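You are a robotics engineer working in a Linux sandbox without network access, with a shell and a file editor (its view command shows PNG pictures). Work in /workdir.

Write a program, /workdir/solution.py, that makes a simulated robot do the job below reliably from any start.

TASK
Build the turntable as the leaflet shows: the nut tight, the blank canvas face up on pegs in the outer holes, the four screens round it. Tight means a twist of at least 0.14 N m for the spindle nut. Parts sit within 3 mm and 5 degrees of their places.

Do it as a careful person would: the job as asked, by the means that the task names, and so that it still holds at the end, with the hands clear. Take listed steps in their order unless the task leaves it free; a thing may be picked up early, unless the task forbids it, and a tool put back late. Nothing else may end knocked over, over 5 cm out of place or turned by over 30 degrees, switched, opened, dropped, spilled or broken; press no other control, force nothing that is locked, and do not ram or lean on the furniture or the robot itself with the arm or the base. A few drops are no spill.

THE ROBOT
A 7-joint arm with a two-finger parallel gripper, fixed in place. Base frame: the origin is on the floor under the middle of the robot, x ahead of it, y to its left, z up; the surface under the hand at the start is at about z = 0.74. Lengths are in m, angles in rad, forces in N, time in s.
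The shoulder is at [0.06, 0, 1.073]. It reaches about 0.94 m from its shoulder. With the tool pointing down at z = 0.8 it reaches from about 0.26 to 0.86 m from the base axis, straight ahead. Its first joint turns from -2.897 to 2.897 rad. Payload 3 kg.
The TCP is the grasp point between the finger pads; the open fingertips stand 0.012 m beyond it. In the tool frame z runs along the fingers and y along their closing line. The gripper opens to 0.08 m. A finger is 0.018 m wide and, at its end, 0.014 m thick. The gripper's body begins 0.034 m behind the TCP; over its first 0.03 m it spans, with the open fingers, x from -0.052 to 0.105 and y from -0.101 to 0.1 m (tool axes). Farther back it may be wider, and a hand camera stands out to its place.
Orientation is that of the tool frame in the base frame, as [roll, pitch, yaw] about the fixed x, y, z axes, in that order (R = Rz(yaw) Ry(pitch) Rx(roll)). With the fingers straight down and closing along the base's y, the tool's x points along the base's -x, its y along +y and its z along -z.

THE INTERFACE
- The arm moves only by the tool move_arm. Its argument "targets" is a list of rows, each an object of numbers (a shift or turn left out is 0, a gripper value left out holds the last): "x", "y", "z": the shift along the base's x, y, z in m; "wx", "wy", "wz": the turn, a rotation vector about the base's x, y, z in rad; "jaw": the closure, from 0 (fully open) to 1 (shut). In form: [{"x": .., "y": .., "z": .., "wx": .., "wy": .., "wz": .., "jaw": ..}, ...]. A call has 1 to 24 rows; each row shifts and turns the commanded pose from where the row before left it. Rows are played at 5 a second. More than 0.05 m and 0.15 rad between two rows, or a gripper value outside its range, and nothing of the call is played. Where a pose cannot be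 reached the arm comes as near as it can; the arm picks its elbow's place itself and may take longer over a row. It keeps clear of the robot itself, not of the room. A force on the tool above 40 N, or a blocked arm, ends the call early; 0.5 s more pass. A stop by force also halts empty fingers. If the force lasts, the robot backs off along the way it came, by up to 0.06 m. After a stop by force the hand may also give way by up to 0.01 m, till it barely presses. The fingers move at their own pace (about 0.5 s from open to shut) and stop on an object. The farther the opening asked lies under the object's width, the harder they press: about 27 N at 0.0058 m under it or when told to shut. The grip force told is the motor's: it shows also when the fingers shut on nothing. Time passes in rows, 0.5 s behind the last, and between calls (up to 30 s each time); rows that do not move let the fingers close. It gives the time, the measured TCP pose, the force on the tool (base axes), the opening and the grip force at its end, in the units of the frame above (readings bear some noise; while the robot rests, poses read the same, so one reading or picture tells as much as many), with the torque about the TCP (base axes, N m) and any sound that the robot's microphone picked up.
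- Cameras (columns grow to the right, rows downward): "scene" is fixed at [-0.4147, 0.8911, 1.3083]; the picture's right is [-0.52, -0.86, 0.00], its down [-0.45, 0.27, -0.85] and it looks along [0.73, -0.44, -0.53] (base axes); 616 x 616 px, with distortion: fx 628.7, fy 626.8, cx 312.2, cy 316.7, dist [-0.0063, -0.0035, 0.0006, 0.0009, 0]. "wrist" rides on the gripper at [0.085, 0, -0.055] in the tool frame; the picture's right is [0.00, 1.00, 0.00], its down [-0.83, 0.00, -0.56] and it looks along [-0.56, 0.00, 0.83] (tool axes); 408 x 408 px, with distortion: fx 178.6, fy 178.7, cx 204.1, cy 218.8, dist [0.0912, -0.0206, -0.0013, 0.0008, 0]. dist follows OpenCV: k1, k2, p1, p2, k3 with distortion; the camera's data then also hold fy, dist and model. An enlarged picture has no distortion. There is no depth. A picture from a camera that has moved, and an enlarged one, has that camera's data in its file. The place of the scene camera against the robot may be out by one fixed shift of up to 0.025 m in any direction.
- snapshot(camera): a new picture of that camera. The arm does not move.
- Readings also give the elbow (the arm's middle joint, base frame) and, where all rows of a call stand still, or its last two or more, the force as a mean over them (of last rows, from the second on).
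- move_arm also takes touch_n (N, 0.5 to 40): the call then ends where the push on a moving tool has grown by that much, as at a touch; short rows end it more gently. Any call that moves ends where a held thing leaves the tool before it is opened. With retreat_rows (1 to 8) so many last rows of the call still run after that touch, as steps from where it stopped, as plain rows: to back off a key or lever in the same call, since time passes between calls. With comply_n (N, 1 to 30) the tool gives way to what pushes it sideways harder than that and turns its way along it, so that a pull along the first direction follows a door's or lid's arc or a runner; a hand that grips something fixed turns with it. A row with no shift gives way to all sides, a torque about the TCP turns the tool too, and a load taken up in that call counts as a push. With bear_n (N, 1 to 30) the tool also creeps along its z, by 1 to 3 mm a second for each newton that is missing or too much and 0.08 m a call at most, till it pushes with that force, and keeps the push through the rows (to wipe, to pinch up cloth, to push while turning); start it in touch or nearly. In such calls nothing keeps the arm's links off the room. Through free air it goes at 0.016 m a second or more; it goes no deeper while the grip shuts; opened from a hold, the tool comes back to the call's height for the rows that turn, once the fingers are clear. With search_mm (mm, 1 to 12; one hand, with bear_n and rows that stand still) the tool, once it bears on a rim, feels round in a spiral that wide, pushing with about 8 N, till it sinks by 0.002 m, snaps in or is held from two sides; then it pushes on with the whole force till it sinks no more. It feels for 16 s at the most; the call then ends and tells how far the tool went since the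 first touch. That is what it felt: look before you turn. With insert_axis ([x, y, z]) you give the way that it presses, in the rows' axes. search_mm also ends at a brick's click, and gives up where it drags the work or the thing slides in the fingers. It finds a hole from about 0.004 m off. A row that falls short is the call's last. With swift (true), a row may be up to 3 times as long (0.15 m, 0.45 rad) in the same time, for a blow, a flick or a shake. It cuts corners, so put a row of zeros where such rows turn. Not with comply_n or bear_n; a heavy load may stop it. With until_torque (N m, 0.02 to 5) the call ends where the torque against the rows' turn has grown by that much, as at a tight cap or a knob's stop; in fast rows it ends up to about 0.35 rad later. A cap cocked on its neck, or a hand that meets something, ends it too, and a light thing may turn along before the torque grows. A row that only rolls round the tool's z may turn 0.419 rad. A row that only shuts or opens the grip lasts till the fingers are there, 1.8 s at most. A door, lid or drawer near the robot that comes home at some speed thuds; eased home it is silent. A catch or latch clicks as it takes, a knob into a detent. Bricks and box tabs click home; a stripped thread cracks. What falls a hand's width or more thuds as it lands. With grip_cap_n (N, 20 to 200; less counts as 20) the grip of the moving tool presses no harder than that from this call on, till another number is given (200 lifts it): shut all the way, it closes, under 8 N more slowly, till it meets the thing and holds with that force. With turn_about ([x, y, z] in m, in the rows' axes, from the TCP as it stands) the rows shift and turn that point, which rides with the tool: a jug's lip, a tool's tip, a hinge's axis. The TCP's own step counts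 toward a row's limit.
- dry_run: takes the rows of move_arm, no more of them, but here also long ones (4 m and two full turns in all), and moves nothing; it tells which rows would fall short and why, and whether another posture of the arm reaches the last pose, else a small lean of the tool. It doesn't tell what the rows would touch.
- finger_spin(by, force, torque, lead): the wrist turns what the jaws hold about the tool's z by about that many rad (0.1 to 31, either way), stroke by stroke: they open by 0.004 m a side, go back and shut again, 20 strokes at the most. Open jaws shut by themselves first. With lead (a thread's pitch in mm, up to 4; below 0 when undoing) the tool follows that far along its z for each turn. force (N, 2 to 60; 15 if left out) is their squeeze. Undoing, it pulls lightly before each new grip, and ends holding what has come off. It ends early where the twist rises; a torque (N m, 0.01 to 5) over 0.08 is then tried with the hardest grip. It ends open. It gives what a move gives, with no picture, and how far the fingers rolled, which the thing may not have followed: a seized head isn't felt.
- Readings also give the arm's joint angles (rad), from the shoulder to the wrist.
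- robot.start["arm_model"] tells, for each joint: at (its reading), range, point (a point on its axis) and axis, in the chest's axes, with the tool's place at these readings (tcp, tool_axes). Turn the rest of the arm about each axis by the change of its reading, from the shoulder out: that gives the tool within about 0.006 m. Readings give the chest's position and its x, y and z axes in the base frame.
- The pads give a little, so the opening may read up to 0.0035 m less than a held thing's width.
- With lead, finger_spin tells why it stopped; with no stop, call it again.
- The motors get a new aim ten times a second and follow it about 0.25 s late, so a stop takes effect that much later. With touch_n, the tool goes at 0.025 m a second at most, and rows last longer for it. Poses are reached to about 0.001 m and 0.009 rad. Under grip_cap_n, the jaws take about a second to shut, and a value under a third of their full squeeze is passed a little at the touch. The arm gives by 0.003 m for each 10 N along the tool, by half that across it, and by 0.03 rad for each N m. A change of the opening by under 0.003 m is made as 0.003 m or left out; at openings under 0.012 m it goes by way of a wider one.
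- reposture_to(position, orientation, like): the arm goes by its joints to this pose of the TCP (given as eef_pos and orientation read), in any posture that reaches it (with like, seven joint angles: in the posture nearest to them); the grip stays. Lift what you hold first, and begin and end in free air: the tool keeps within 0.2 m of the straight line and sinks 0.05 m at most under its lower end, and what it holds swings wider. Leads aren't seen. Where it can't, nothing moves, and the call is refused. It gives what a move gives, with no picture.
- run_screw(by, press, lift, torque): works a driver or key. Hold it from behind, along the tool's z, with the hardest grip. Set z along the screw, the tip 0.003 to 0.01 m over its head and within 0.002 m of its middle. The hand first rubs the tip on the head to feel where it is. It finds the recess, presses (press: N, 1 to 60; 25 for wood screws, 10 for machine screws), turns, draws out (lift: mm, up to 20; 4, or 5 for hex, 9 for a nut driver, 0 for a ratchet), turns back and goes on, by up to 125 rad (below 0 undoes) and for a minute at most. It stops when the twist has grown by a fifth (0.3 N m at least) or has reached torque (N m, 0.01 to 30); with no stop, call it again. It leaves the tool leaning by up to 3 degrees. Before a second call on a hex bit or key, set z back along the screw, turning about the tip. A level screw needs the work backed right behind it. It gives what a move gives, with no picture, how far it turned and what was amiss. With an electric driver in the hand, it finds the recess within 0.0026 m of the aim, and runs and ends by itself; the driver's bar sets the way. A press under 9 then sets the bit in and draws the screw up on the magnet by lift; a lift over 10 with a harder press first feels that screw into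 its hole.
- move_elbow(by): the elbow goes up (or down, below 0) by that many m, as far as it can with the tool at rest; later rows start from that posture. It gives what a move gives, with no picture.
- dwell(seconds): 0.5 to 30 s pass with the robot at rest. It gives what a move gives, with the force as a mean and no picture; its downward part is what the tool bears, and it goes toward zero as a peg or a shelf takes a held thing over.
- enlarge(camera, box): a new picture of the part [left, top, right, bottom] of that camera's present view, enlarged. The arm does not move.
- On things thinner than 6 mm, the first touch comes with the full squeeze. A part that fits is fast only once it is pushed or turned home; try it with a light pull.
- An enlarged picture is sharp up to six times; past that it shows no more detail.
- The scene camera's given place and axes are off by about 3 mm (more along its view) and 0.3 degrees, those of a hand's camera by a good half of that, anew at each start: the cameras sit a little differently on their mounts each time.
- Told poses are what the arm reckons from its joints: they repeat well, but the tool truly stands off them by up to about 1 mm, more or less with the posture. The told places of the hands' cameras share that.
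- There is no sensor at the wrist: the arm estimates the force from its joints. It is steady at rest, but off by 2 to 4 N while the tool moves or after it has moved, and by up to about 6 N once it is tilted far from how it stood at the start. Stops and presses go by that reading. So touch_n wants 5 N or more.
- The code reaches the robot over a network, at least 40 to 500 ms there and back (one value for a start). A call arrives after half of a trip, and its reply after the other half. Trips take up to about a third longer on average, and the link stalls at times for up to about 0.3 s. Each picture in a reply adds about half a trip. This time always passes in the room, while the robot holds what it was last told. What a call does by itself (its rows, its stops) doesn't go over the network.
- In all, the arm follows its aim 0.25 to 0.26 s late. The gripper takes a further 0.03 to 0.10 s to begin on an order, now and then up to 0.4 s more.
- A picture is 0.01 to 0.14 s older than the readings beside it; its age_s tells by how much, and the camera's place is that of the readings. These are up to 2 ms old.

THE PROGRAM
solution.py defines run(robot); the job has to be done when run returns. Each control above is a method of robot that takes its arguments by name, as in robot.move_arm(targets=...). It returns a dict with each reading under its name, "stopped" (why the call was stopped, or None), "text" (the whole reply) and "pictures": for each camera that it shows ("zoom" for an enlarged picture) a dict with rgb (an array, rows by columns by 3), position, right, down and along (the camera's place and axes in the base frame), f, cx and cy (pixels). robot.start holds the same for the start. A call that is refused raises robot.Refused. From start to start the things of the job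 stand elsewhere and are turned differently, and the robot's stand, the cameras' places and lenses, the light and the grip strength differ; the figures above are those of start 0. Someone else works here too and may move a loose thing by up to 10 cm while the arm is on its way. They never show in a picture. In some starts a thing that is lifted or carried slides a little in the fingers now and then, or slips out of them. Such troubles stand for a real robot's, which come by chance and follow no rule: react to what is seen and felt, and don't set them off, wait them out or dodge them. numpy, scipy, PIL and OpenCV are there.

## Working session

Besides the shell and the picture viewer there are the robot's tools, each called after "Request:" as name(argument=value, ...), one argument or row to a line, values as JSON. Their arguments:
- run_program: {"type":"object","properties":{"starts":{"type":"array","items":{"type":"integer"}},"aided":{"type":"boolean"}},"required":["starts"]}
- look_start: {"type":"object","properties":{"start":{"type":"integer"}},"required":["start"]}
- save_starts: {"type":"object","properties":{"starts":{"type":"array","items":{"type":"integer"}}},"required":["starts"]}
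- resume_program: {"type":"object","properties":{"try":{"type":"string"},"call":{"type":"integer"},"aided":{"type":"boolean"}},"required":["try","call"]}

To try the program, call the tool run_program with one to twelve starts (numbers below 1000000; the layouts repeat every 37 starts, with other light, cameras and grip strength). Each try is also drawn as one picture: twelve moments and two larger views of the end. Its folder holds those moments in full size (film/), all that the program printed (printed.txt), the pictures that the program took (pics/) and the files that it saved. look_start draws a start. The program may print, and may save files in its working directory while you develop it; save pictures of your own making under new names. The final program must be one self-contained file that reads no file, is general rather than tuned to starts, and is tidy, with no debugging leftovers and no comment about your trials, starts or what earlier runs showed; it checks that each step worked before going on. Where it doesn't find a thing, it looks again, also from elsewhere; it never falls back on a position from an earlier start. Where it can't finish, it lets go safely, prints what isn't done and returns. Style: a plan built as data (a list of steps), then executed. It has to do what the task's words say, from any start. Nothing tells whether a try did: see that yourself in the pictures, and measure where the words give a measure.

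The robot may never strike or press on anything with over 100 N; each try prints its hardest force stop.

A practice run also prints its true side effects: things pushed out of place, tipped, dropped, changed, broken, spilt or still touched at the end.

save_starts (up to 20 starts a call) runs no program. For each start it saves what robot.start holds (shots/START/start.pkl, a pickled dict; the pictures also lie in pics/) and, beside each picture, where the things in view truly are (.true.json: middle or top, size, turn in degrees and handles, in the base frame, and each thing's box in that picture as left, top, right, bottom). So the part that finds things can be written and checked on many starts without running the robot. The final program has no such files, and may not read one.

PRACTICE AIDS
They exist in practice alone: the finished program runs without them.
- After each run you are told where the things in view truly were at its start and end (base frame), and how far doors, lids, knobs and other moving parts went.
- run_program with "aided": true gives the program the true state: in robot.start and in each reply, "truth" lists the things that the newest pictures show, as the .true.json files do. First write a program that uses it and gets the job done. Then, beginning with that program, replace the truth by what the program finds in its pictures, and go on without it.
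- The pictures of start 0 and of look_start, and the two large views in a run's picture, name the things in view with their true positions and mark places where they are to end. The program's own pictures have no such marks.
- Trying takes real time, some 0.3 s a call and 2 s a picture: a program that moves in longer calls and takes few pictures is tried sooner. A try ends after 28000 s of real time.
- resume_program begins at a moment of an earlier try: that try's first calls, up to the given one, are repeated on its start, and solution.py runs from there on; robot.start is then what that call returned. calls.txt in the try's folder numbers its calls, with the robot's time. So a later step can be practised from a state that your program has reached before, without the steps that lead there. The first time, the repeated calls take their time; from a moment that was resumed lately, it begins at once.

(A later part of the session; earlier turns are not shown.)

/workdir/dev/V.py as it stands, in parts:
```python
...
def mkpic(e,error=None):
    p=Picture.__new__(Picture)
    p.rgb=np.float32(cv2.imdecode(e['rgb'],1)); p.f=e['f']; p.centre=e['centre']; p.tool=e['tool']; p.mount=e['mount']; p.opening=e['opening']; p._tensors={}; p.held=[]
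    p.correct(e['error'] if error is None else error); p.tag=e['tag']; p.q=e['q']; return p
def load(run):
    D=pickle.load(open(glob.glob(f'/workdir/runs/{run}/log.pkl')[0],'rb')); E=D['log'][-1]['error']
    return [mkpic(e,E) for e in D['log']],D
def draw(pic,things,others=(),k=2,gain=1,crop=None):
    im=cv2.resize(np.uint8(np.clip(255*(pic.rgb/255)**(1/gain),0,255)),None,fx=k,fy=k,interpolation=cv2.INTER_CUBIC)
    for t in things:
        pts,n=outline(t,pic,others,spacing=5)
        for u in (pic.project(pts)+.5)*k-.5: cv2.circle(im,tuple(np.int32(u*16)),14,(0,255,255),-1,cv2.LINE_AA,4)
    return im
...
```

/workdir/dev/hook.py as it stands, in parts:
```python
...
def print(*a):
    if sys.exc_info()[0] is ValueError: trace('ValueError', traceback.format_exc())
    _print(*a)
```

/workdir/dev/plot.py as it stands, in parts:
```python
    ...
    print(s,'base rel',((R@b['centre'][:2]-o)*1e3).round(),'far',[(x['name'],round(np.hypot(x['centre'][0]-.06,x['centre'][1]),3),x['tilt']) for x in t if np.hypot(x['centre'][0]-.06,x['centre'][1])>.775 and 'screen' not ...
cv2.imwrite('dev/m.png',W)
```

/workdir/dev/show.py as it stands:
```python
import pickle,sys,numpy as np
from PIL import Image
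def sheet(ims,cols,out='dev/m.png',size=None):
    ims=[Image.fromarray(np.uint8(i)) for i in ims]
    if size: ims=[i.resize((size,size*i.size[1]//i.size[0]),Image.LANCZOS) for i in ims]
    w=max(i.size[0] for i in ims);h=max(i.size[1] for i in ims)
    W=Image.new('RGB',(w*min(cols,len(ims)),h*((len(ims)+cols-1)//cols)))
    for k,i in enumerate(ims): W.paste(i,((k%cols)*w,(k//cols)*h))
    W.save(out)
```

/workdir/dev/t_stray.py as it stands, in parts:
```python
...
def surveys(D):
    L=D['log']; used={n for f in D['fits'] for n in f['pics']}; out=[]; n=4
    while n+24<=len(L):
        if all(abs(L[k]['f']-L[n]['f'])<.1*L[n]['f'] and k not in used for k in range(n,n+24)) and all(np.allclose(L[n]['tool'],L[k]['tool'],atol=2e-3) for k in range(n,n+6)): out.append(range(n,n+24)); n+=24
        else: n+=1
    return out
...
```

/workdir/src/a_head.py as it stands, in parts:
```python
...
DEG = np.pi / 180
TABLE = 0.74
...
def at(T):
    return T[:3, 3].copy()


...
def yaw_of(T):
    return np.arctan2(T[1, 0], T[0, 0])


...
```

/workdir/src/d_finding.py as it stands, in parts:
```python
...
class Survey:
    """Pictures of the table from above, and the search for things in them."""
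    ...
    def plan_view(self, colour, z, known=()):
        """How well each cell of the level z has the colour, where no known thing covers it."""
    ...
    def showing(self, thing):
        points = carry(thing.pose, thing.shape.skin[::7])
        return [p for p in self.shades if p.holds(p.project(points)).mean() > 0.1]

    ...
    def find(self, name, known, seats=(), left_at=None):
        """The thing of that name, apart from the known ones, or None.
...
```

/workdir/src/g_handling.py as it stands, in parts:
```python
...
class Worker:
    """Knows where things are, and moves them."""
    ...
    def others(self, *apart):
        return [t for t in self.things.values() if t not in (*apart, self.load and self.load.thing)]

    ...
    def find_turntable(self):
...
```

```bash
cd /workdir && cat src/h_building.py src/i_canvas.py src/j_screens.py src/z_run.py
```

```text
# ---------------------------------------------------------------- the turntable

SPINDLE_TOP = 72 * MM
ASIDE = 0.06
VIEW_OFFSETS = np.array([0, -12, 7, -21]) * DEG


class Builder(Worker):
    """The steps of the leaflet."""

    def need(self, name, seats=()):
        """The part that is to go to one of the seats next."""
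        self.errand = family(name), seats
        if name not in self.things:
            raise Trouble(f"the {name} is not found")
        return self.things[name]

    def arrived(self, thing, seats, within=4 * MM):
        """Whether the last look over the table found the part in one of its seats; if so, it is mounted."""
        for seat in seats:
            if not differ(thing.pose, seat, 0, within):
                thing.pose, thing.astray = flat(*at(seat), yaw_of(thing.pose)), False
                self.mounted.append(thing.name)
                return True
        return False

    def measure_camera(self):
        """Measures how the camera sits on the hand."""
        error, share = camera_error(self.arm.finger_pictures())
        if share < 0.25:
            raise Trouble("the fingers are not seen clearly")
        self.arm.error = error

    def find_all(self):
        """Looks over the table, and again from elsewhere while something is missing."""
        for offset in VIEW_OFFSETS[:3]:
            self.look_over_table(offset)
            if self.things.keys() >= {"leaflet", "rack", "canvas", *PARTS}:
                return

    def measure_base(self):
        """Measures the base by its posts, and by them how far the told height of the hand is off."""
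        base = self.things["base"]
        self.look_down()
        pictures = [self.arm.picture(carry(base.pose, post) + 0.03 * UP, 0.045) for post in grid(*[(-0.12, 0.12)] * 2, (0,))]
        self.locate(base, pictures, leeway(base), 6 * MM, least=0.2)
        seen = replace(base)
        fit(seen, pictures, np.r_[MM, MM, 2 * MM, 0, 0, 0], self.around(base), reaches=(4, 3, 2, 2))
        self.arm.correct_height(base.pose[2, 3] - seen.pose[2, 3])

    def aim_by(self, guide, seat):
        """Measures a mounted part anew, for a seat that goes along with it."""
        relative, turns = inv(guide.pose) @ seat, guide.name in self.turning()

        def aim(pictures):
            points = corners(guide) if turns else carry(guide.pose, [(0, 0, 0.04), (0, 0, SPINDLE_TOP)])
            middle = at(guide.pose @ relative)
            pictures.append(self.picture(np.clip(points, middle - 0.07, middle + 0.07), 8 * MM if turns else 14 * MM))
            if turns and len(pictures) == 1:
                self.follow_turn(pictures[0])
            self.locate(guide, pictures, np.r_[1.5 * MM, 1.5 * MM, 0.4 * MM, 0, 0, 0.03 * turns],
                        3 * MM * (len(pictures) == 1), least=0.22)
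            return guide.pose @ relative
        return aim

    def seat(self, stance, entry, aim, aside=0.0, beyond=2.5 * MM, short=2 * MM):
        """Lowers the load till it is at most so short of its seat; if it is held up, feels round and looks anew."""
        for _ in range(3):
            seat = self.bring(stance, entry, aim, aside)
            left = self.lower(seat, beyond)
            if left > short:
                self.arm.play([{}] * 3, bear_n=10, search_mm=2.5, insert_axis=[0, 0, -1])
                left = self.height_over(seat)
            if left < short:
                return seat
            self.arm.go(shift(z=entry + 0.02 - left) @ self.arm.tool, speed=0.04)
        raise Trouble(f"the {self.load.thing.name} does not go home")

    def sits(self, thing, seat, play=0.0, within=2.2 * MM):
        """Whether a picture shows the thing in the seat; play is how far it may lie to the side."""
        seen = Thing(thing.name, thing.shape, seat)
        picture = self.arm.picture(corners(seen) if play else extent(seen))
        others = [t for t in self.around(seen) if t is not thing]
        if play:
            snap(seen, [picture], others, play, play * 8, blur=2.5)
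        spread = np.r_[MM + play, MM + play, 2 * MM, 0.02, 0.02, 0.04 * bool(kind_of(thing.name).period)]
        share = fit(seen, [picture], spread, others)
        top = shift(z=thing.shape.corners[:, 2].max())
        off = untwist(inv(seat @ top) @ seen.pose @ top)
        return share > 0.38 and np.hypot(*off[:2]) < within and abs(off[2]) < 2.4 * MM and np.linalg.norm(off[3:]) < 4.5 * DEG

    def confirm(self, thing, **tolerance):
        """Checks that a thing sits where it was put, from up to three sides, and counts it as mounted."""
        thing.astray = False
        self.mounted.append(thing.name)
        for aside in (0, 0.03, -0.06):
            self.arm.go(shift(z=abs(aside) / 2) @ self.arm.tool @ shift(y=aside))
            if aside and thing.name in self.turning():
                self.follow_turn(self.picture(corners(thing), 0.04))
            if self.sits(thing, thing.pose, **tolerance):
                return
        self.mounted.remove(thing.name)
        raise Trouble(f"the {thing.name} does not sit right")

    def thread_on(self, name, height, guide="spindle", quarters=(0,), drop=0.0):
        """Puts a part on the spindle, at a height over the table, turned by quarters from its guide.

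        It is let go so far above its seat as drop tells, where the spindle stops the hand.
        """
        axle, guide = self.things["spindle"].pose, self.things[guide]
        seats = [flat(*at(axle) + height * UP, yaw_of(guide.pose) + k * np.pi / 2) for k in quarters]
        thing = self.need(name, seats)
        if not self.arrived(thing, seats):
            stance = self.fetch(thing, [shift(z=drop) @ seat for seat in seats])
            aim = self.aim_by(guide, stance.pose)
            seat = self.seat(stance, SPINDLE_TOP - height - drop, aim, ASIDE, 0 if drop else 2.5 * MM)
            self.release(shift(z=-drop) @ seat)
            self.confirm(thing)

    def tighten_nut(self, torque):
        """Sets the nut on the thread, unless it is there already, and spins it down."""
        arm, spindle = self.arm, self.things["spindle"]
        start, home = (spindle.pose @ shift(z=SPINDLE_TOP - depth * MM) for depth in (1, 8))
        nut = self.need("nut", [start, home])
        upright = [grip for grip in grips_for(nut) if grip.pose[2, 2] < -0.9999]
        if np.linalg.norm(at(nut.pose) - at(start @ shift(z=-3 * MM))) < 8 * MM:
            self.approach(nut, upright[0], self.stance_at([nut.pose], nut, upright[0]))
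        else:
            stance = self.fetch(nut, [start], upright)
            self.seat(stance, MM, self.aim_by(spindle, stance.pose), ASIDE)
            self.unload(start)
        nut.pose = spindle.pose @ shift(z=SPINDLE_TOP - 8 * MM)
        for _ in range(6):
            stopped = arm.note(arm.robot.finger_spin(by=20, force=15, torque=torque, lead=1.25))
            if stopped and "torque asked" in stopped:
                break
        else:
            raise Trouble("the nut does not get tight")
        arm.go(shift(z=0.045) @ arm.tool)
        self.confirm(nut)

    def holes(self):
        """The outer holes of the cross that have no peg yet, as the arm and the peg's pose in its frame."""
        seats = [(self.things[name], shift(x, 0, 24 * MM)) for name in ("yellow arm", "orange arm") for x in (-0.08, 0.08)]
        pegs = [at(self.things[name].pose) for name in PEGS if name in self.mounted]
        return [(bar, hole) for bar, hole in seats if all(np.linalg.norm(at(bar.pose @ hole) - peg) > 0.03 for peg in pegs)]

    def insert_peg(self):
        """Puts a peg in a free hole: one that lies first, else one that is easy to take."""
        holes = self.holes()
        seats = [bar.pose @ hole for bar, hole in holes]
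        loose = sorted(set(PEGS) - set(self.mounted))
        pegs = [self.need(name, seats) for name in [name for name in loose if name in self.things] or loose]
        if not any(self.arrived(peg, seats) for peg in pegs):
            pegs.sort(key=lambda peg: not lies(peg))
            plans = ((peg, self.room(peg).transfer(peg, seats, self.arm.joints)) for peg in pegs)
            peg = next((peg for peg, plan in plans if plan and plan[1].cost < 4), pegs[0])
            stance = self.fetch(peg, seats)
            self.release(self.seat(stance, 13 * MM, self.aim_by(holes[stance.goal][0], stance.pose), beyond=1.5 * MM))
            self.confirm(peg)

    def see_cross(self, span=42):
        """Looks down on the cross; returns the turn that would bring it square to the base."""
        base = self.things["base"].pose
        self.look_down()
        self.follow_turn(self.picture(carry(base, box((-100, 100), (-100, 100), (40, 90)))), span)
        return wrap(yaw_of(base) - yaw_of(self.things["yellow arm" if "yellow arm" in self.mounted else "hub"].pose), np.pi / 2)

    def square_cross(self):
        """Turns the cross square to the base, with a peg loosely between the fingers."""
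        arm, axle = self.arm, self.things["spindle"].pose
        for _ in range(3):
            angle = self.see_cross()
            if abs(angle) < 2.5 * DEG:
                return
            tools = [self.things["yellow arm"].pose @ turn(z=k * np.pi / 2) @ pointing_down((-0.089, 0, 0.026), heading)
                     for k in range(4) for heading in (0, np.pi)]
            arm.jaws(0.04)
            self.visit(*[shift(z=0.07) @ tool for tool in tools])
            tool = min(tools, key=lambda tool: np.linalg.norm(shift(z=0.07) @ tool - arm.tool))
            changes = [axle @ turn(z=share * angle) @ inv(axle) for share in np.linspace(0, 1, 6)[1:]]
            arm.go(tool, MM, touch_n=7)
            arm.jaws(25.5 * MM)
            arm.move(*[change @ tool for change in changes], speed=0.02, touch_n=10)
            self.shift_all(self.turning(), changes[-1])
            arm.jaws(0.04)
            arm.go(shift(z=0.07) @ arm.tool)
        raise Trouble("the cross does not get square to the base")

    def back_off(self):
        """Takes the hand up from whatever it was at."""
        arm, load = self.arm, self.load
        if load and not self.holds():
            self.unload(beneath(arm.tool @ inv(load.grip.pose), load.source))
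        if not self.load:
            arm.jaws(max(arm.width, 0.011) + 4 * MM)
        arm.go(shift(z=0.06) @ arm.tool, speed=0.05)

    def recover(self, attempt):
        """Frees the hand and looks over the table again, each time from elsewhere; a screen stays in the hand."""
        self.back_off()
        if self.load and self.load.thing.shape is not SCREEN:
            self.put_back()
        if not self.load:
            self.look_over_table(VIEW_OFFSETS[attempt % len(VIEW_OFFSETS)])
            self.measure_base()
            if "hub" in self.mounted:
                self.see_cross(180)

    def let_go(self):
        """Leaves the hand empty and clear: the load goes back where it came from, or else down where it is."""
        arm = self.arm
        with contextlib.suppress(*self.failures):
            self.back_off()
            if self.load:
                self.put_back()
        if self.load:
            with contextlib.suppress(*self.failures):
                arm.move(beneath(arm.tool, shift(z=TABLE + 0.015)), speed=0.03, touch_n=6)
                self.release(self.load.source)


# ---------------------------------------------------------------- the canvas

STAND_EDGE = shift(65 * MM), 19 * DEG


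def side_grip(side):
    """The tool in the canvas's frame: from -x, beside the stand, and turned out to clear the base's posts."""
    tool = from_axes((0, side, 0), (0, 0, side), (1, 0, 0), (0, 0, 0))
    return flat(-64 * MM, side * 48.5 * MM, CANVAS_THICK / 2, side * 5 * DEG) @ tool


def peg_line(grip):
    """The line on which a tipped canvas touches the two pegs that are farthest from the hand."""
    return turn(z=-np.sign(grip[1, 3]) * np.pi / 4) @ shift(60.5 * MM), 21 * DEG


def tipped(rest, hinge, share=1.0):
    """A canvas tipped from its rest by a share of the angle; a hinge is a frame and an angle about its y."""
    frame, angle = hinge
    return rest @ frame @ turn(y=share * angle) @ inv(frame)


def tipping(rest, hinge, grip, count=18):
    """The hand's poses and openings from beside a level canvas to a flat grip on the tipped one.

    The gripper's body is too wide for a level grip so near the table. So the hand comes in steeply,
    and flattens as its lower pad raises the canvas's edge.
    """
    below = -np.sign(grip[2, 1])

    def hand(share, drop=0.0, slack=2.5 * MM):
        pitch = (1 - share) * 45 * DEG
        opening = (CANVAS_THICK + 18 * MM * np.sin(pitch) + slack) / np.cos(pitch)
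        heel = tipped(rest, hinge, share) @ grip @ shift(0, below * CANVAS_THICK / 2, -6 * MM)
        return shift(z=-drop) @ heel @ turn(x=-below * pitch) @ shift(0, -below * opening / 2, 6 * MM), opening

    under, wide = hand(0, 4 * MM, 12 * MM)
    outside = shift(*-28 * MM * rest[:3, 0]) @ under
    return [(outside, wide), (under, wide), hand(0, 2 * MM, 7 * MM), *map(hand, np.linspace(0, 1, count))]


class CanvasLayer(Builder):
    """Takes the canvas from its stand to the pegs."""

    def way_cost(self, rest, hinge, grip, near):
        """What a tipping way costs, and the postures above its open and its shut end."""
        room, way = self.room(self.things["canvas"]), tipping(rest, hinge, grip, 4)
        tools = [shift(z=HOVER) @ way[0][0], *[tool for tool, _ in way], shift(z=HOVER) @ way[-1][0]]
        crowded = crowding(np.min([room.hand_gaps([tool], opening, opening, RISE[:1])[0] for tool, opening in way], axis=0))
        cost, posture = room.reach(tools, near) if np.isfinite(crowded) else (np.inf, None)
        return crowded + cost, posture

    def canvas_seat(self, quarters):
        return self.things["yellow arm"].pose @ flat(0, 0, 34 * MM, quarters * np.pi / 2)

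    def plan_canvas(self):
        """The best way to take the canvas: its pose, the grip, the arm's posture and the side of the cross."""
        plans, near = [], self.arm.joints
        for grip in map(side_grip, (-1, 1)):
            puts = [self.way_cost(self.canvas_seat(k), peg_line(grip), grip, near)[0] for k in range(4)]
            for rest in (self.stand_pose() @ turn(z=k * np.pi) for k in range(2)):
                cost, posture = self.way_cost(rest, STAND_EDGE, grip, near)
                plans.append((cost + min(puts), rest, grip, posture, np.argmin(puts)))
        cost, *plan = min(plans, key=lambda plan: plan[0])
        if np.isinf(cost):
            raise Trouble("there is no way to take the canvas")
        return plan

    def take_canvas(self, canvas, grip, posture):
        arm, (outside, opening) = self.arm, tipping(canvas.pose, STAND_EDGE, grip)[0]
        arm.jaws(opening)
        self.travel(posture)
        self.sight(canvas, outside)
        (outside, _), (under, _), *raising = tipping(canvas.pose, STAND_EDGE, grip)
        arm.go(outside, MM, touch_n=8)
        arm.go(under, MM, touch_n=8)
        arm.follow(raising, touch_n=15)
        arm.jaws(0, grip_cap_n=40)
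        if not CANVAS_THICK / 2 < arm.width < CANVAS_THICK + 3 * MM:
            raise Trouble("the fingers did not get the canvas")
        self.load = Load(canvas, Grip(grip, arm.width, 0.02), canvas.pose)
        arm.go(shift(z=0.05) @ arm.tool, speed=0.05)

    def level_canvas(self, seat, hinge):
        """Sets the tipped canvas on its hinge line, lets it down and draws the fingers out."""
        arm, load = self.arm, self.load
        if self.lower(seat, 0, force=6) > 5 * MM:
            raise Trouble("the canvas is held up")
        rest = seat @ inv(tipped(np.eye(4), hinge))
        (outside, _), *way = tipping(rest, hinge, load.grip.pose)
        self.unload(rest)
        arm.follow(way[::-1], touch_n=15)
        arm.go(outside, touch_n=8)
        arm.go(shift(z=0.07) @ arm.tool)

    def lay_canvas(self):
        seats = [self.canvas_seat(0)]
        arm, canvas = self.arm, self.need("canvas", seats)
        if self.arrived(canvas, seats, 8 * MM):
            return
        canvas.pose, grip, posture, quarters = self.plan_canvas()
        self.take_canvas(canvas, grip, posture)
        rest, hinge = self.canvas_seat(quarters), peg_line(grip)
        seat, posture = tipped(rest, hinge), self.way_cost(rest, hinge, grip, arm.joints)[1]
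        stance = Stance(0, seat, arm.chain.solve(shift(z=HOVER) @ seat @ grip, posture)[0], 0)
        guide = self.things[("orange arm", "yellow arm")[quarters % 2]]
        self.level_canvas(self.bring(stance, 16 * MM, self.aim_by(guide, seat)), hinge)
        self.mounted.append("canvas")

    def put_back(self):
        load = self.load
        if load.thing.shape is not CANVAS:
            return super().put_back()
        seat = tipped(load.source, STAND_EDGE)
        self.visit(shift(z=HOVER) @ seat @ load.grip.pose)
        self.arm.go(shift(z=0.02) @ seat @ load.grip.pose, FINE)
        return self.level_canvas(seat, STAND_EDGE)

    def nudge(self, side):
        """Pushes the canvas's -x side into line, with a finger on either side of the peg."""
        arm = self.arm
        tools = [side @ pointing_down((-84.1 * MM, 0, 16 * MM), heading) for heading in (0, np.pi)]
        back = shift(*-12 * MM * side[:3, 0])
        self.visit(*[shift(z=0.06) @ back @ tool for tool in tools])
        tool = min(tools, key=lambda tool: -tool[:3, 0] @ arm.tool[:3, 0])
        arm.go(back @ tool, FINE, touch_n=7)
        arm.move(tool, speed=0.02, touch_n=7)
        arm.go(back @ arm.tool)
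        arm.go(shift(z=0.06) @ arm.tool)

    def centre_canvas(self):
        """The cones leave the canvas some play: pushes it to the middle unless it is there already."""
        def centred(within):
            self.measure_base()
            self.see_cross()
            return self.sits(self.things["canvas"], self.canvas_seat(0), play=7 * MM, within=within)

        self.arm.jaws(0.07)
        if not centred(1.4 * MM):
            for k in range(4):
                self.nudge(self.canvas_seat(k))
            if not centred(2.2 * MM):
                raise Trouble("the canvas does not sit right")


# ---------------------------------------------------------------- the screens

BASE_SLOTS = [turn(z=k * np.pi / 2) @ shift(0, 124.2 * MM, 14 * MM) for k in range(4)]
POST_HEIGHT = 50 * MM


def board_warmth(pose, picture):
    """The screens look alike from slot to slot; the wood under them tells where the rack ends."""
    board = carry(pose, box(np.arange(-70, 71, 5), np.arange(-60, 61, 5), (0,)))
    red, _, blue = sample(picture.rgb, picture.project(board)[None])[0].T
    return np.log((red + 3) / (blue + 3)).mean()


class ScreenSetter(CanvasLayer):
    """Takes the screens from their rack to the slots of the base."""

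    def find_screens(self):
        """Tells the screens in the rack apart, from close above it."""
        rack = self.need("rack")
        self.visit(*[rack.pose @ turn(z=a) @ pointing_down((x, 0, 0.2), 0) for a in (0, np.pi) for x in (-0.05, -0.1)])
        picture = self.arm.picture(corners(self.things.pop("rack")), 0.04)
        rack.pose = max((rack.pose @ shift(y=y * MM) for y in (-32, 0, 32)), key=lambda pose: board_warmth(pose, picture))
        snap(rack, [picture], (), 12 * MM, 3 * DEG, blur=3.5)
        if fit_resting(rack, [picture], leeway(rack), ()) < 0.3:
            raise Trouble("the rack is not where it was")
        self.things["rack"] = replace(rack, shape=RACK)
        self.things.update({name: Thing(name, SCREEN, rack.pose @ slot) for name, slot in zip(SCREENS, RACK_SLOTS)})

    def aim_at_slot(self, seat):
        base = self.things["base"]
        relative = inv(base.pose) @ seat

        def aim(pictures):
            posts = carry(base.pose @ relative, grid((-0.124, 0.124), (0,), (0, POST_HEIGHT)))
            pictures += [self.picture(posts, 0.02), self.picture(posts[:2], 0.02)]
            self.locate(base, pictures, np.r_[1.5 * MM, 1.5 * MM, 0.4 * MM, 0, 0, 0.005],
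                        3 * MM * (len(pictures) == 2))
            return base.pose @ relative
        return aim

    def set_screen(self, name):
        """Lowers a screen into free slots; one that left the fingers over its slots is only looked at."""
        base, screen = self.things["base"], self.need(name)
        standing = [at(self.things[other].pose) for other in SCREENS if other in self.mounted]
        seats = [base.pose @ slot for slot in BASE_SLOTS]
        seats = [seat for seat in seats if all(np.linalg.norm(at(seat) - other) > 0.05 for other in standing)]
        home = self.things["rack"].pose @ RACK_SLOTS[SCREENS.index(name)]
        below = min([home, *seats], key=lambda seat: np.linalg.norm((at(seat) - at(screen.pose))[:2]))
        if self.load or below is home:
            screen.pose = home @ shift(np.clip(carry(inv(home), at(screen.pose))[0], -0.02, 0.02))
            stance = self.fetch(screen, seats)
            aim = self.aim_at_slot(stance.pose)
            self.release(self.seat(stance, POST_HEIGHT + 4 * MM, aim, beyond=8 * MM, short=12 * MM))
            self.arm.go(shift(*0.5 * (at(base.pose) - at(screen.pose))[:2], 0.04) @ self.arm.tool)
        else:
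            screen.pose = below
            self.look_down(0.25)
        self.confirm(screen, play=2.5 * MM, within=5 * MM)

    def inspect(self):
        """Looks once more at the canvas and the screens, and takes the hand away."""
        self.arm.jaws(0.08)
        self.look_down(0.3)
        wrong = [name for name in ("canvas", *SCREENS)
                 if not self.sits(self.things[name], self.things[name].pose, play=2.5 * MM, within=5 * MM)]
        if wrong:
            raise Trouble("not seen in place: " + ", ".join(wrong))


PLAN = [
    ("measure the camera", Builder.measure_camera, {}),
    ("find the parts", Builder.find_all, {}),
    ("measure the base", Builder.measure_base, {}),
    ("slide ring on the spindle", Builder.thread_on, dict(name="slide ring", height=14 * MM, drop=19 * MM)),
    ("hub on the ring", Builder.thread_on, dict(name="hub", height=26 * MM)),
    ("yellow arm in the hub", Builder.thread_on, dict(name="yellow arm", height=40 * MM, guide="hub", quarters=(0, 1))),
    ("orange arm across it", Builder.thread_on, dict(name="orange arm", height=40 * MM, guide="yellow arm", quarters=(1,))),
    ("collar on the cross", Builder.thread_on, dict(name="collar", height=54 * MM)),
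    ("nut tight", Builder.tighten_nut, dict(torque=0.2)),
    ("measure the base after the nut", Builder.measure_base, {}),
    *[(f"peg {k} in an outer hole", Builder.insert_peg, {}) for k in (1, 2, 3, 4)],
    ("cross square to the base", Builder.square_cross, {}),
    ("canvas on the pegs", CanvasLayer.lay_canvas, {}),
    ("canvas between the cones", CanvasLayer.centre_canvas, {}),
    ("cross still square", Builder.square_cross, {}),
    ("find the screens", ScreenSetter.find_screens, {}),
    *[(f"{name} in its slots", ScreenSetter.set_screen, dict(name=name)) for name in SCREENS],
    ("last look", ScreenSetter.inspect, {}),
]
ATTEMPTS = 5


def run(robot):
    builder = ScreenSetter(robot)
    for index, (title, step, arguments) in enumerate(PLAN):
        for attempt in range(ATTEMPTS):
            try:
                if attempt:
                    builder.recover(attempt - 1)
                step(builder, **arguments)
                break
            except builder.failures as trouble:
                print(f"{title}: {trouble}")
        else:
            builder.let_go()
            print("Not done: " + "; ".join(title for title, _, _ in PLAN[index:]))
            return
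```

```bash
cd /workdir && cat dev/t_stray.py | head -40; cat dev/V.py | head -60; ls runs | tail -40; cat dev/hook.py; cat dev/sumrun.py
```

```text
exec(open('dev/V.py').read())
def surveys(D):
    L=D['log']; used={n for f in D['fits'] for n in f['pics']}; out=[]; n=4
    while n+24<=len(L):
        if all(abs(L[k]['f']-L[n]['f'])<.1*L[n]['f'] and k not in used for k in range(n,n+24)) and all(np.allclose(L[n]['tool'],L[k]['tool'],atol=2e-3) for k in range(n,n+6)): out.append(range(n,n+24)); n+=24
        else: n+=1
    return out
if __name__=='__main__':
    D=pickle.load(open('runs/027_start2/log.pkl','rb')); S=surveys(D); print(S)
    w=Worker.__new__(Worker); w.things={}; w.mounted=[]; w.load=None; w.errand='',[]
    for r in S[:3]:
        t0=time.time(); w.survey=Survey([mkpic(D['log'][n]) for n in r]); w.find_turntable(); w.find_parts()
        print(f'{time.time()-t0:.0f}s',' '.join(f"{n}{'(A)'*t.astray}{at(t.pose).round(3)}" for n,t in w.things.items()))
        w.errand='slide ring',[w.things['base'].pose@shift(z=.014)]
    print(list(itertools.islice(w.survey.free_spots(w.others(),np.array([.06,0,1])),3)))
import glob,pickle,sys,time,os,json
sys.path.insert(0,'/workdir/dev')
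from show import sheet
for f in sorted(glob.glob('/workdir/src/[a-y]_*.py')): exec(compile(open(f).read(),f,'exec'))
np.set_printoptions(precision=4,suppress=True,linewidth=170)
def mkpic(e,error=None):
    p=Picture.__new__(Picture)
    p.rgb=np.float32(cv2.imdecode(e['rgb'],1)); p.f=e['f']; p.centre=e['centre']; p.tool=e['tool']; p.mount=e['mount']; p.opening=e['opening']; p._tensors={}; p.held=[]
    p.correct(e['error'] if error is None else error); p.tag=e['tag']; p.q=e['q']; return p
def load(run):
    D=pickle.load(open(glob.glob(f'/workdir/runs/{run}/log.pkl')[0],'rb')); E=D['log'][-1]['error']
    return [mkpic(e,E) for e in D['log']],D
def draw(pic,things,others=(),k=2,gain=1,crop=None):
    im=cv2.resize(np.uint8(np.clip(255*(pic.rgb/255)**(1/gain),0,255)),None,fx=k,fy=k,interpolation=cv2.INTER_CUBIC)
    for t in things:
        pts,n=outline(t,pic,others,spacing=5)
        for u in (pic.project(pts)+.5)*k-.5: cv2.circle(im,tuple(np.int32(u*16)),14,(0,255,255),-1,cv2.LINE_AA,4)
    return im
def true_thing(t):
    n=t['name']; c=t['centre']; y=t['yaw']*DEG
    S={'turntable base':BASE,'slide ring':RING,'hub':HUB,'yellow arm':YELLOW,'orange arm':ORANGE,'brass collar':COLLAR,'spindle nut':NUT,'canvas peg':PEG,'blank canvas':CANVAS,'splash screen':SCREEN}[n]
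    if n=='canvas peg': return Thing(n,S,flat(*c,y-np.pi/2)@turn(y=np.pi/2) if t['tilt']>45 else flat(*c,y))
    return Thing(n,S,flat(c[0],c[1],t['foot_top_z'][0],y))
def truths(s): return [true_thing(t) for t in json.load(open(f'/workdir/shots/{s%37}/pics/000_scene.true.json'))['things']]
028_start7
028_start8
029_start41
029_start43
029_start45
029_start50
029_start51
029_start55
029_start56
029_start58
029_start59
029_start60
029_start61
029_start62
030_start43
031_start51
032_start43
032_start51
032_start63
032_start64
032_start65
032_start66
032_start70
032_start71
032_start72
032_start73
032_start74
032_start75
033_start76
033_start77
033_start78
033_start79
033_start80
033_start81
033_start82
033_start83
033_start84
033_start85
033_start86
033_start87


# ---- development hook
import pickle, time, traceback, sys
LOG = []; FITS = []; TAG = ['']; EXTRA = {}; TRACE = []; LAST = {}
def trace(*a): TRACE.append(f"{LAST.get('t',0):6.1f} c{LAST.get('n',0)} " + ' '.join(str(x) for x in a))
class Spy:
    def __init__(s, r): s.r = r; s.start = r.start; s.Refused = r.Refused
    def __getattr__(s, n):
        def call(**k):
            r = getattr(s.r, n)(**k); LAST['n'] = LAST.get('n', 0) + 1; LAST['t'] = r.get('time_s', LAST.get('t', 0))
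            if r.get('truth'): LAST['truth'] = r['truth']
            odd = {a: b for a, b in r.items() if b and a not in ('time_s','eef_pos','orientation','force','torque','width','finger_force','joint angles','elbow','chest position','chest axes','text','pictures','truth','mean force','mean torque','stops so far') and not a.startswith(('joints allow','stopped in row'))}
            if odd.get('stopped'): odd['stopped'] = odd['stopped'][:60]
            if odd: trace('   ', n, odd, 'tcp', np.round(r.get('eef_pos', 0), 4), 'F', r.get('force'), 'w', r.get('width'))
            return r
        return call
_crop = Arm.crop
def _logged(self, middle, size):
    p = _crop(self, middle, size); p.n = len(LOG); p.truth = LAST.get('truth')
    LOG.append(dict(rgb=cv2.imencode('.png', np.uint8(p.rgb))[1], f=p.f, centre=p.centre, tool=p.tool, mount=p.mount, opening=p.opening, error=self.error, q=self.joints, tag=TAG[0], truth=p.truth))
    return p
Arm.crop = _logged
_fit = fit
def fit(thing, pictures, spread, others=(), axes=None, **k):
    before = thing.pose; sh = _fit(thing, pictures, spread, others, axes, **k)
    who = sys._getframe(1).f_code.co_name
    if who == 'fit_resting': who = sys._getframe(2).f_code.co_name
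    if who not in ('settle', 'find_in_hand'): report(who, thing, before, pictures, sh, others, axes)
    return sh
_fih = find_in_hand
def find_in_hand(thing, picture):
    before = thing.pose; sh = _fih(thing, picture); report('see_load', thing, before, [picture], sh, (), picture.tool); return sh
def report(who, thing, before, pictures, sh, others, axes):
    if 1:
        who = sys._getframe(4).f_code.co_name if who == 'locate' else who
        W = LAST['b'].things.get(thing.name); ref = W.pose if W is not None and W is not thing else before
        if who == 'see_load': ref = pictures[-1].tool @ inv(LAST['b'].load.grip.pose)
        F = axes if who == 'see_load' else moved_to(axes if axes is not None else np.eye(4), at(ref)); d = untwist(inv(F) @ thing.pose @ inv(ref) @ F)
        tr = ''
        if pictures[-1].truth:
            c = carry(thing.pose, (thing.shape.corners.min(0) + thing.shape.corners.max(0)) / 2)
            t = min(pictures[-1].truth, key=lambda t: np.linalg.norm(c - t['centre']))
            if thing.name != 'spindle': tr = f"| true-est {((t['centre'] - c) * 1e3).round(1)} tilt {t['tilt']}"
        trace(f'{who} {thing.name} p{pictures[-1].n} sh {sh:.2f} d', (d[:3] * 1e3).round(1), (d[3:] / DEG).round(1), 'at', at(thing.pose).round(4), tr)
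        FITS.append(dict(who=who, solids=thing.shape.solids if thing.name == 'canvas' else None, name=thing.name, pose=thing.pose, ref=ref, pics=[p.n for p in pictures], share=sh, others=[(t.name, t.pose) for t in others]))
def _wrap(cls, name, after=None):
    f = getattr(cls, name)
    def g(self, *a, **k):
        LAST['b'] = self; TAG[0] = name
        try: r = f(self, *a, **k)
        except Trouble as e: trace('!!', name, e); raise
        if after: trace(name, after(self, r, *a, **k))
        return r
    setattr(cls, name, g)
_wrap(Worker, '__init__')
_wrap(Worker, 'look_over_table', lambda b, r, *a: ' '.join(f"{n}{'(L)' * int(lies(t))}{'(A)' * int(t.astray)}{at(t.pose)[:3 if t.astray else 2].round(3)}" for n, t in b.things.items() if n not in b.mounted))
_wrap(Worker, 'lower', lambda b, r, *a, **k: f'left {r*1e3:.1f}')
_wrap(Worker, 'take', lambda b, r, t, g, s: f'{t.name} lean {np.arctan2(-g.pose[2,0],-g.pose[2,2])/DEG:.0f} cost {s.cost:.1f} w {b.arm.width} F {b.arm.reply["finger_force"]}')
_wrap(CanvasLayer, 'take_canvas', lambda b, *a: f'w {b.arm.width} F {b.arm.reply["finger_force"]}')
for _n in ('travel', 'release', 'move_aside'): _wrap(Worker, _n)
_wrap(CanvasLayer, 'nudge', lambda b, *a: f'F {b.arm.reply["force"]}')
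_ft = Worker.follow_turn
def _follow(self, picture, *a):
    y = yaw_of(self.things['hub'].pose) if 'hub' in self.mounted else None; _ft(self, picture, *a)
    if y is not None:
        t = [t['yaw'] for t in picture.truth or [] if t['name'] in ('yellow arm' if 'yellow arm' in self.mounted else 'hub')]; z = yaw_of(self.things['hub'].pose)
        trace(f"follow p{picture.n} by {wrap(z - y) / DEG:.1f} off base {wrap(z - yaw_of(self.things['base'].pose), np.pi / 2) / DEG:.1f} err {wrap(t[0] * DEG - z, np.pi / 2) / DEG if t else 0:.1f}")
Worker.follow_turn = _follow
_run = run
def run(robot):
    np.set_printoptions(precision=4, suppress=True, linewidth=170)
    t0 = time.process_time()
    try: _run(Spy(robot))
    except BaseException: trace(traceback.format_exc()); print(traceback.format_exc()[-600:])
    finally:
        trace('cpu', time.process_time() - t0)
        b = LAST['b']
        pickle.dump(dict(log=LOG, fits=FITS, things=[(n, t.pose) for n, t in b.things.items()], mounted=b.mounted, **EXTRA), open('log.pkl', 'wb')); open('trace.txt', 'w').write('\n'.join(TRACE) + '\n')
_print = print
def print(*a):
    if sys.exc_info()[0] is ValueError: trace('ValueError', traceback.format_exc())
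    _print(*a)
# usage: sumrun.py NNN : notable lines of each try
import glob,sys,re
for d in sorted(glob.glob(f'/workdir/runs/{sys.argv[1]}*')):
    print('==',d.split('/')[-1]); n=0
    for l in open(d+'/trace.txt'):
        m=re.search(r'c\d+ (\w+) ([a-z 0-9]+) p\d+ sh ([\d.]+) d \[(.*?)\] \[(.*?)\]',l); show=False
        if m:
            t=[abs(float(x)) for x in m[4].split()]; r=[abs(float(x)) for x in m[5].split()]
            n+=m[1]=='see_load'
            show=float(m[3])<.36 or (m[1]=='see_load' and (max(t)>1.8 or max(r)>1.5)) or (m[1] in('aim','sits') and (max(t)>2.5 or max(r)>2.5) and m[2]!='canvas') or max(t)>6
            l=re.sub(r' at \[.*?\]','',l)
        elif ' follow p' in l: show=max(abs(float(x)) for x in re.findall(r'(?:by|base|err) (-?[\d.]+)',l))>2.4
        elif 'lower left' in l: show=float(l.split()[-1])>1.8
        elif 'stopped' in l: show='changed by as much' not in l and 'torque asked' not in l; l=l.replace("move_arm {'stopped': ",'')
        elif '!!' in l or 'Error' in l or 'cpu' in l or 'move_aside' in l: show=True
        if show: print(re.sub(r' +',' ',l.strip())[:150])
```

```bash
cd /workdir && ls runs/*/log.pkl | wc -l; ls runs/*/log.pkl | tr '\n' ' '; df -h /workdir | tail -1; ls dev; python - <<'E'
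import json
t=json.load(open('/workdir/shots/11/pics/000_scene.true.json'))
for x in t['things']: print(x['name'],x['centre'],x['yaw'],x.get('size'))
print([k for k in t])
E
```

```text
73
runs/005_start3/log.pkl runs/006_start5/log.pkl runs/008_start20/log.pkl runs/011_start20/log.pkl runs/012_start20/log.pkl runs/013_start20/log.pkl runs/014_start0/log.pkl runs/014_start20/log.pkl runs/014_start3/log.pkl runs/014_start5/log.pkl runs/015_start0/log.pkl runs/016_start1/log.pkl runs/016_start18/log.pkl runs/016_start2/log.pkl runs/016_start22/log.pkl runs/016_start25/log.pkl runs/016_start27/log.pkl runs/016_start29/log.pkl runs/016_start3/log.pkl runs/016_start31/log.pkl runs/016_start32/log.pkl runs/016_start4/log.pkl runs/016_start7/log.pkl runs/017_start17/log.pkl runs/017_start20/log.pkl runs/018_start17/log.pkl runs/018_start20/log.pkl runs/019_start20/log.pkl runs/020_start20/log.pkl runs/021_start20/log.pkl runs/022_start15/log.pkl runs/022_start20/log.pkl runs/023_start20/log.pkl runs/024_start20/log.pkl runs/025_start20/log.pkl runs/026_start17/log.pkl runs/026_start8/log.pkl runs/027_start0/log.pkl runs/027_start10/log.pkl runs/027_start11/log.pkl runs/027_start2/log.pkl runs/027_start5/log.pkl runs/028_start11/log.pkl runs/028_start18/log.pkl runs/028_start30/log.pkl runs/028_start31/log.pkl runs/029_start56/log.pkl runs/029_start61/log.pkl runs/029_start62/log.pkl runs/032_start43/log.pkl runs/032_start51/log.pkl runs/032_start63/log.pkl runs/032_start64/log.pkl runs/032_start65/log.pkl runs/032_start66/log.pkl runs/032_start70/log.pkl runs/032_start71/log.pkl runs/032_start72/log.pkl runs/032_start73/log.pkl runs/032_start74/log.pkl runs/032_start75/log.pkl runs/033_start76/log.pkl runs/033_start77/log.pkl runs/033_start78/log.pkl runs/033_start79/log.pkl runs/033_start80/log.pkl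 runs/033_start81/log.pkl runs/033_start82/log.pkl runs/033_start83/log.pkl runs/033_start84/log.pkl runs/033_start85/log.pkl runs/033_start86/log.pkl runs/033_start87/log.pkl /dev/vda        252G  4.8G   77G   6% /
L.py
V.py
blob.py
build.sh
e1.py
e2.py
e3.py
e4.py
e5.py
e6.py
e7.py
e8.py
e9.py
f1.py
fits.py
hook.py
kin.py
lib0.py
m.png
m2.png
meas.py
mont.py
plot.py
resume.py
shapefit.py
sheet0.png
sheet18.png
sheet27.png
sheet36.png
sheet9.png
show.py
sub.py
sumrun.py
t.py
t1.py
t2.py
t3.py
t4.py
t5.py
t6.py
t_find.py
t_hand.py
t_plan.py
t_rack.py
t_scr.py
t_scr2.py
t_stray.py
tab.py
tab.txt
turntable base [0.274, 0.495, 0.776] -42.0 [0.28, 0.28, 0.072]
slide ring [0.367, 0.21, 0.746] 57.0 [0.042, 0.042, 0.012]
hub [0.439, 0.278, 0.756] 134.0 [0.058, 0.058, 0.032]
yellow arm [0.744, 0.391, 0.747] 143.0 [0.194, 0.024, 0.014]
orange arm [0.531, 0.105, 0.747] -44.0 [0.194, 0.024, 0.014]
brass collar [0.39, 0.348, 0.744] -92.0 [0.028, 0.028, 0.009]
canvas peg [0.32, 0.26, 0.763] -83.0 [0.024, 0.024, 0.047]
canvas peg [0.559, 0.371, 0.772] -45.0 [0.024, 0.024, 0.047]
canvas peg [0.574, 0.257, 0.763] 180.0 [0.024, 0.024, 0.047]
canvas peg [0.707, 0.337, 0.763] -27.0 [0.024, 0.024, 0.047]
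blank canvas [0.108, 0.667, 0.798] -45.0 [0.15, 0.15, 0.017]
splash screen [-0.043, 0.818, 0.799] 45.0 [0.232, 0.003, 0.105]
splash screen [-0.02, 0.795, 0.799] 45.0 [0.232, 0.003, 0.105]
splash screen [0.004, 0.771, 0.799] 45.0 [0.232, 0.003, 0.105]
splash screen [0.025, 0.75, 0.799] 45.0 [0.232, 0.003, 0.105]
spindle nut [0.588, 0.126, 0.748] -22.0 [0.03, 0.03, 0.015]
['time_s', 'things']
```

```bash
cd /workdir && cat > /tmp/t_leaf.py <<'E'
exec(open('dev/t_stray.py').read().split("if __name__")[0])
D=pickle.load(open('runs/033_start85/log.pkl','rb')); S=surveys(D)
w=Worker.__new__(Worker); w.things={}; w.mounted=[]; w.load=None; w.errand='',[]; w.left_at=np.zeros(3)
r=S[0]; P=[mkpic(D['log'][n]) for n in r]; w.survey=s=Survey(P); w.find_turntable()
orig=Survey.settle
def settle(self,guesses,known):
    p0=guesses[0].pose
    r=orig(self,guesses,known)
    print('   ',at(p0).round(3),round(yaw_of(p0)/DEG),round(r[0],3),at(r[1].pose).round(3),round(yaw_of(r[1].pose)/DEG,1))
    return r
Survey.settle=settle
t=s.find('leaflet',w.others())
ims=[draw(p,[t],k=1) for p in s.showing(t)][:7]
v=s.plan_view('paper',TABLE,[]); tb=s.plan_view('table',TABLE)
ims.append(cv2.resize(np.uint8(np.dstack([v,tb*.6,w.survey.table*.5])*255)[::-1,::-1],(408,408)))
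while len(ims)%4: ims.append(ims[0]*0)
cv2.imwrite('dev/m.png',np.vstack([np.hstack(ims[i:i+4]) for i in range(0,len(ims),4)])[...,::-1])
E
OMP_NUM_THREADS=1 python /tmp/t_leaf.py
```

```text
    [0.458 0.676 0.74 ] -50 0.465 [0.457 0.682 0.74 ] -51.5
    [0.371 0.787 0.74 ] -55 0.476 [0.393 0.766 0.74 ] -52.3
    [0.563 0.766 0.74 ] -115 0.314 [0.541 0.807 0.74 ] -120.9
```

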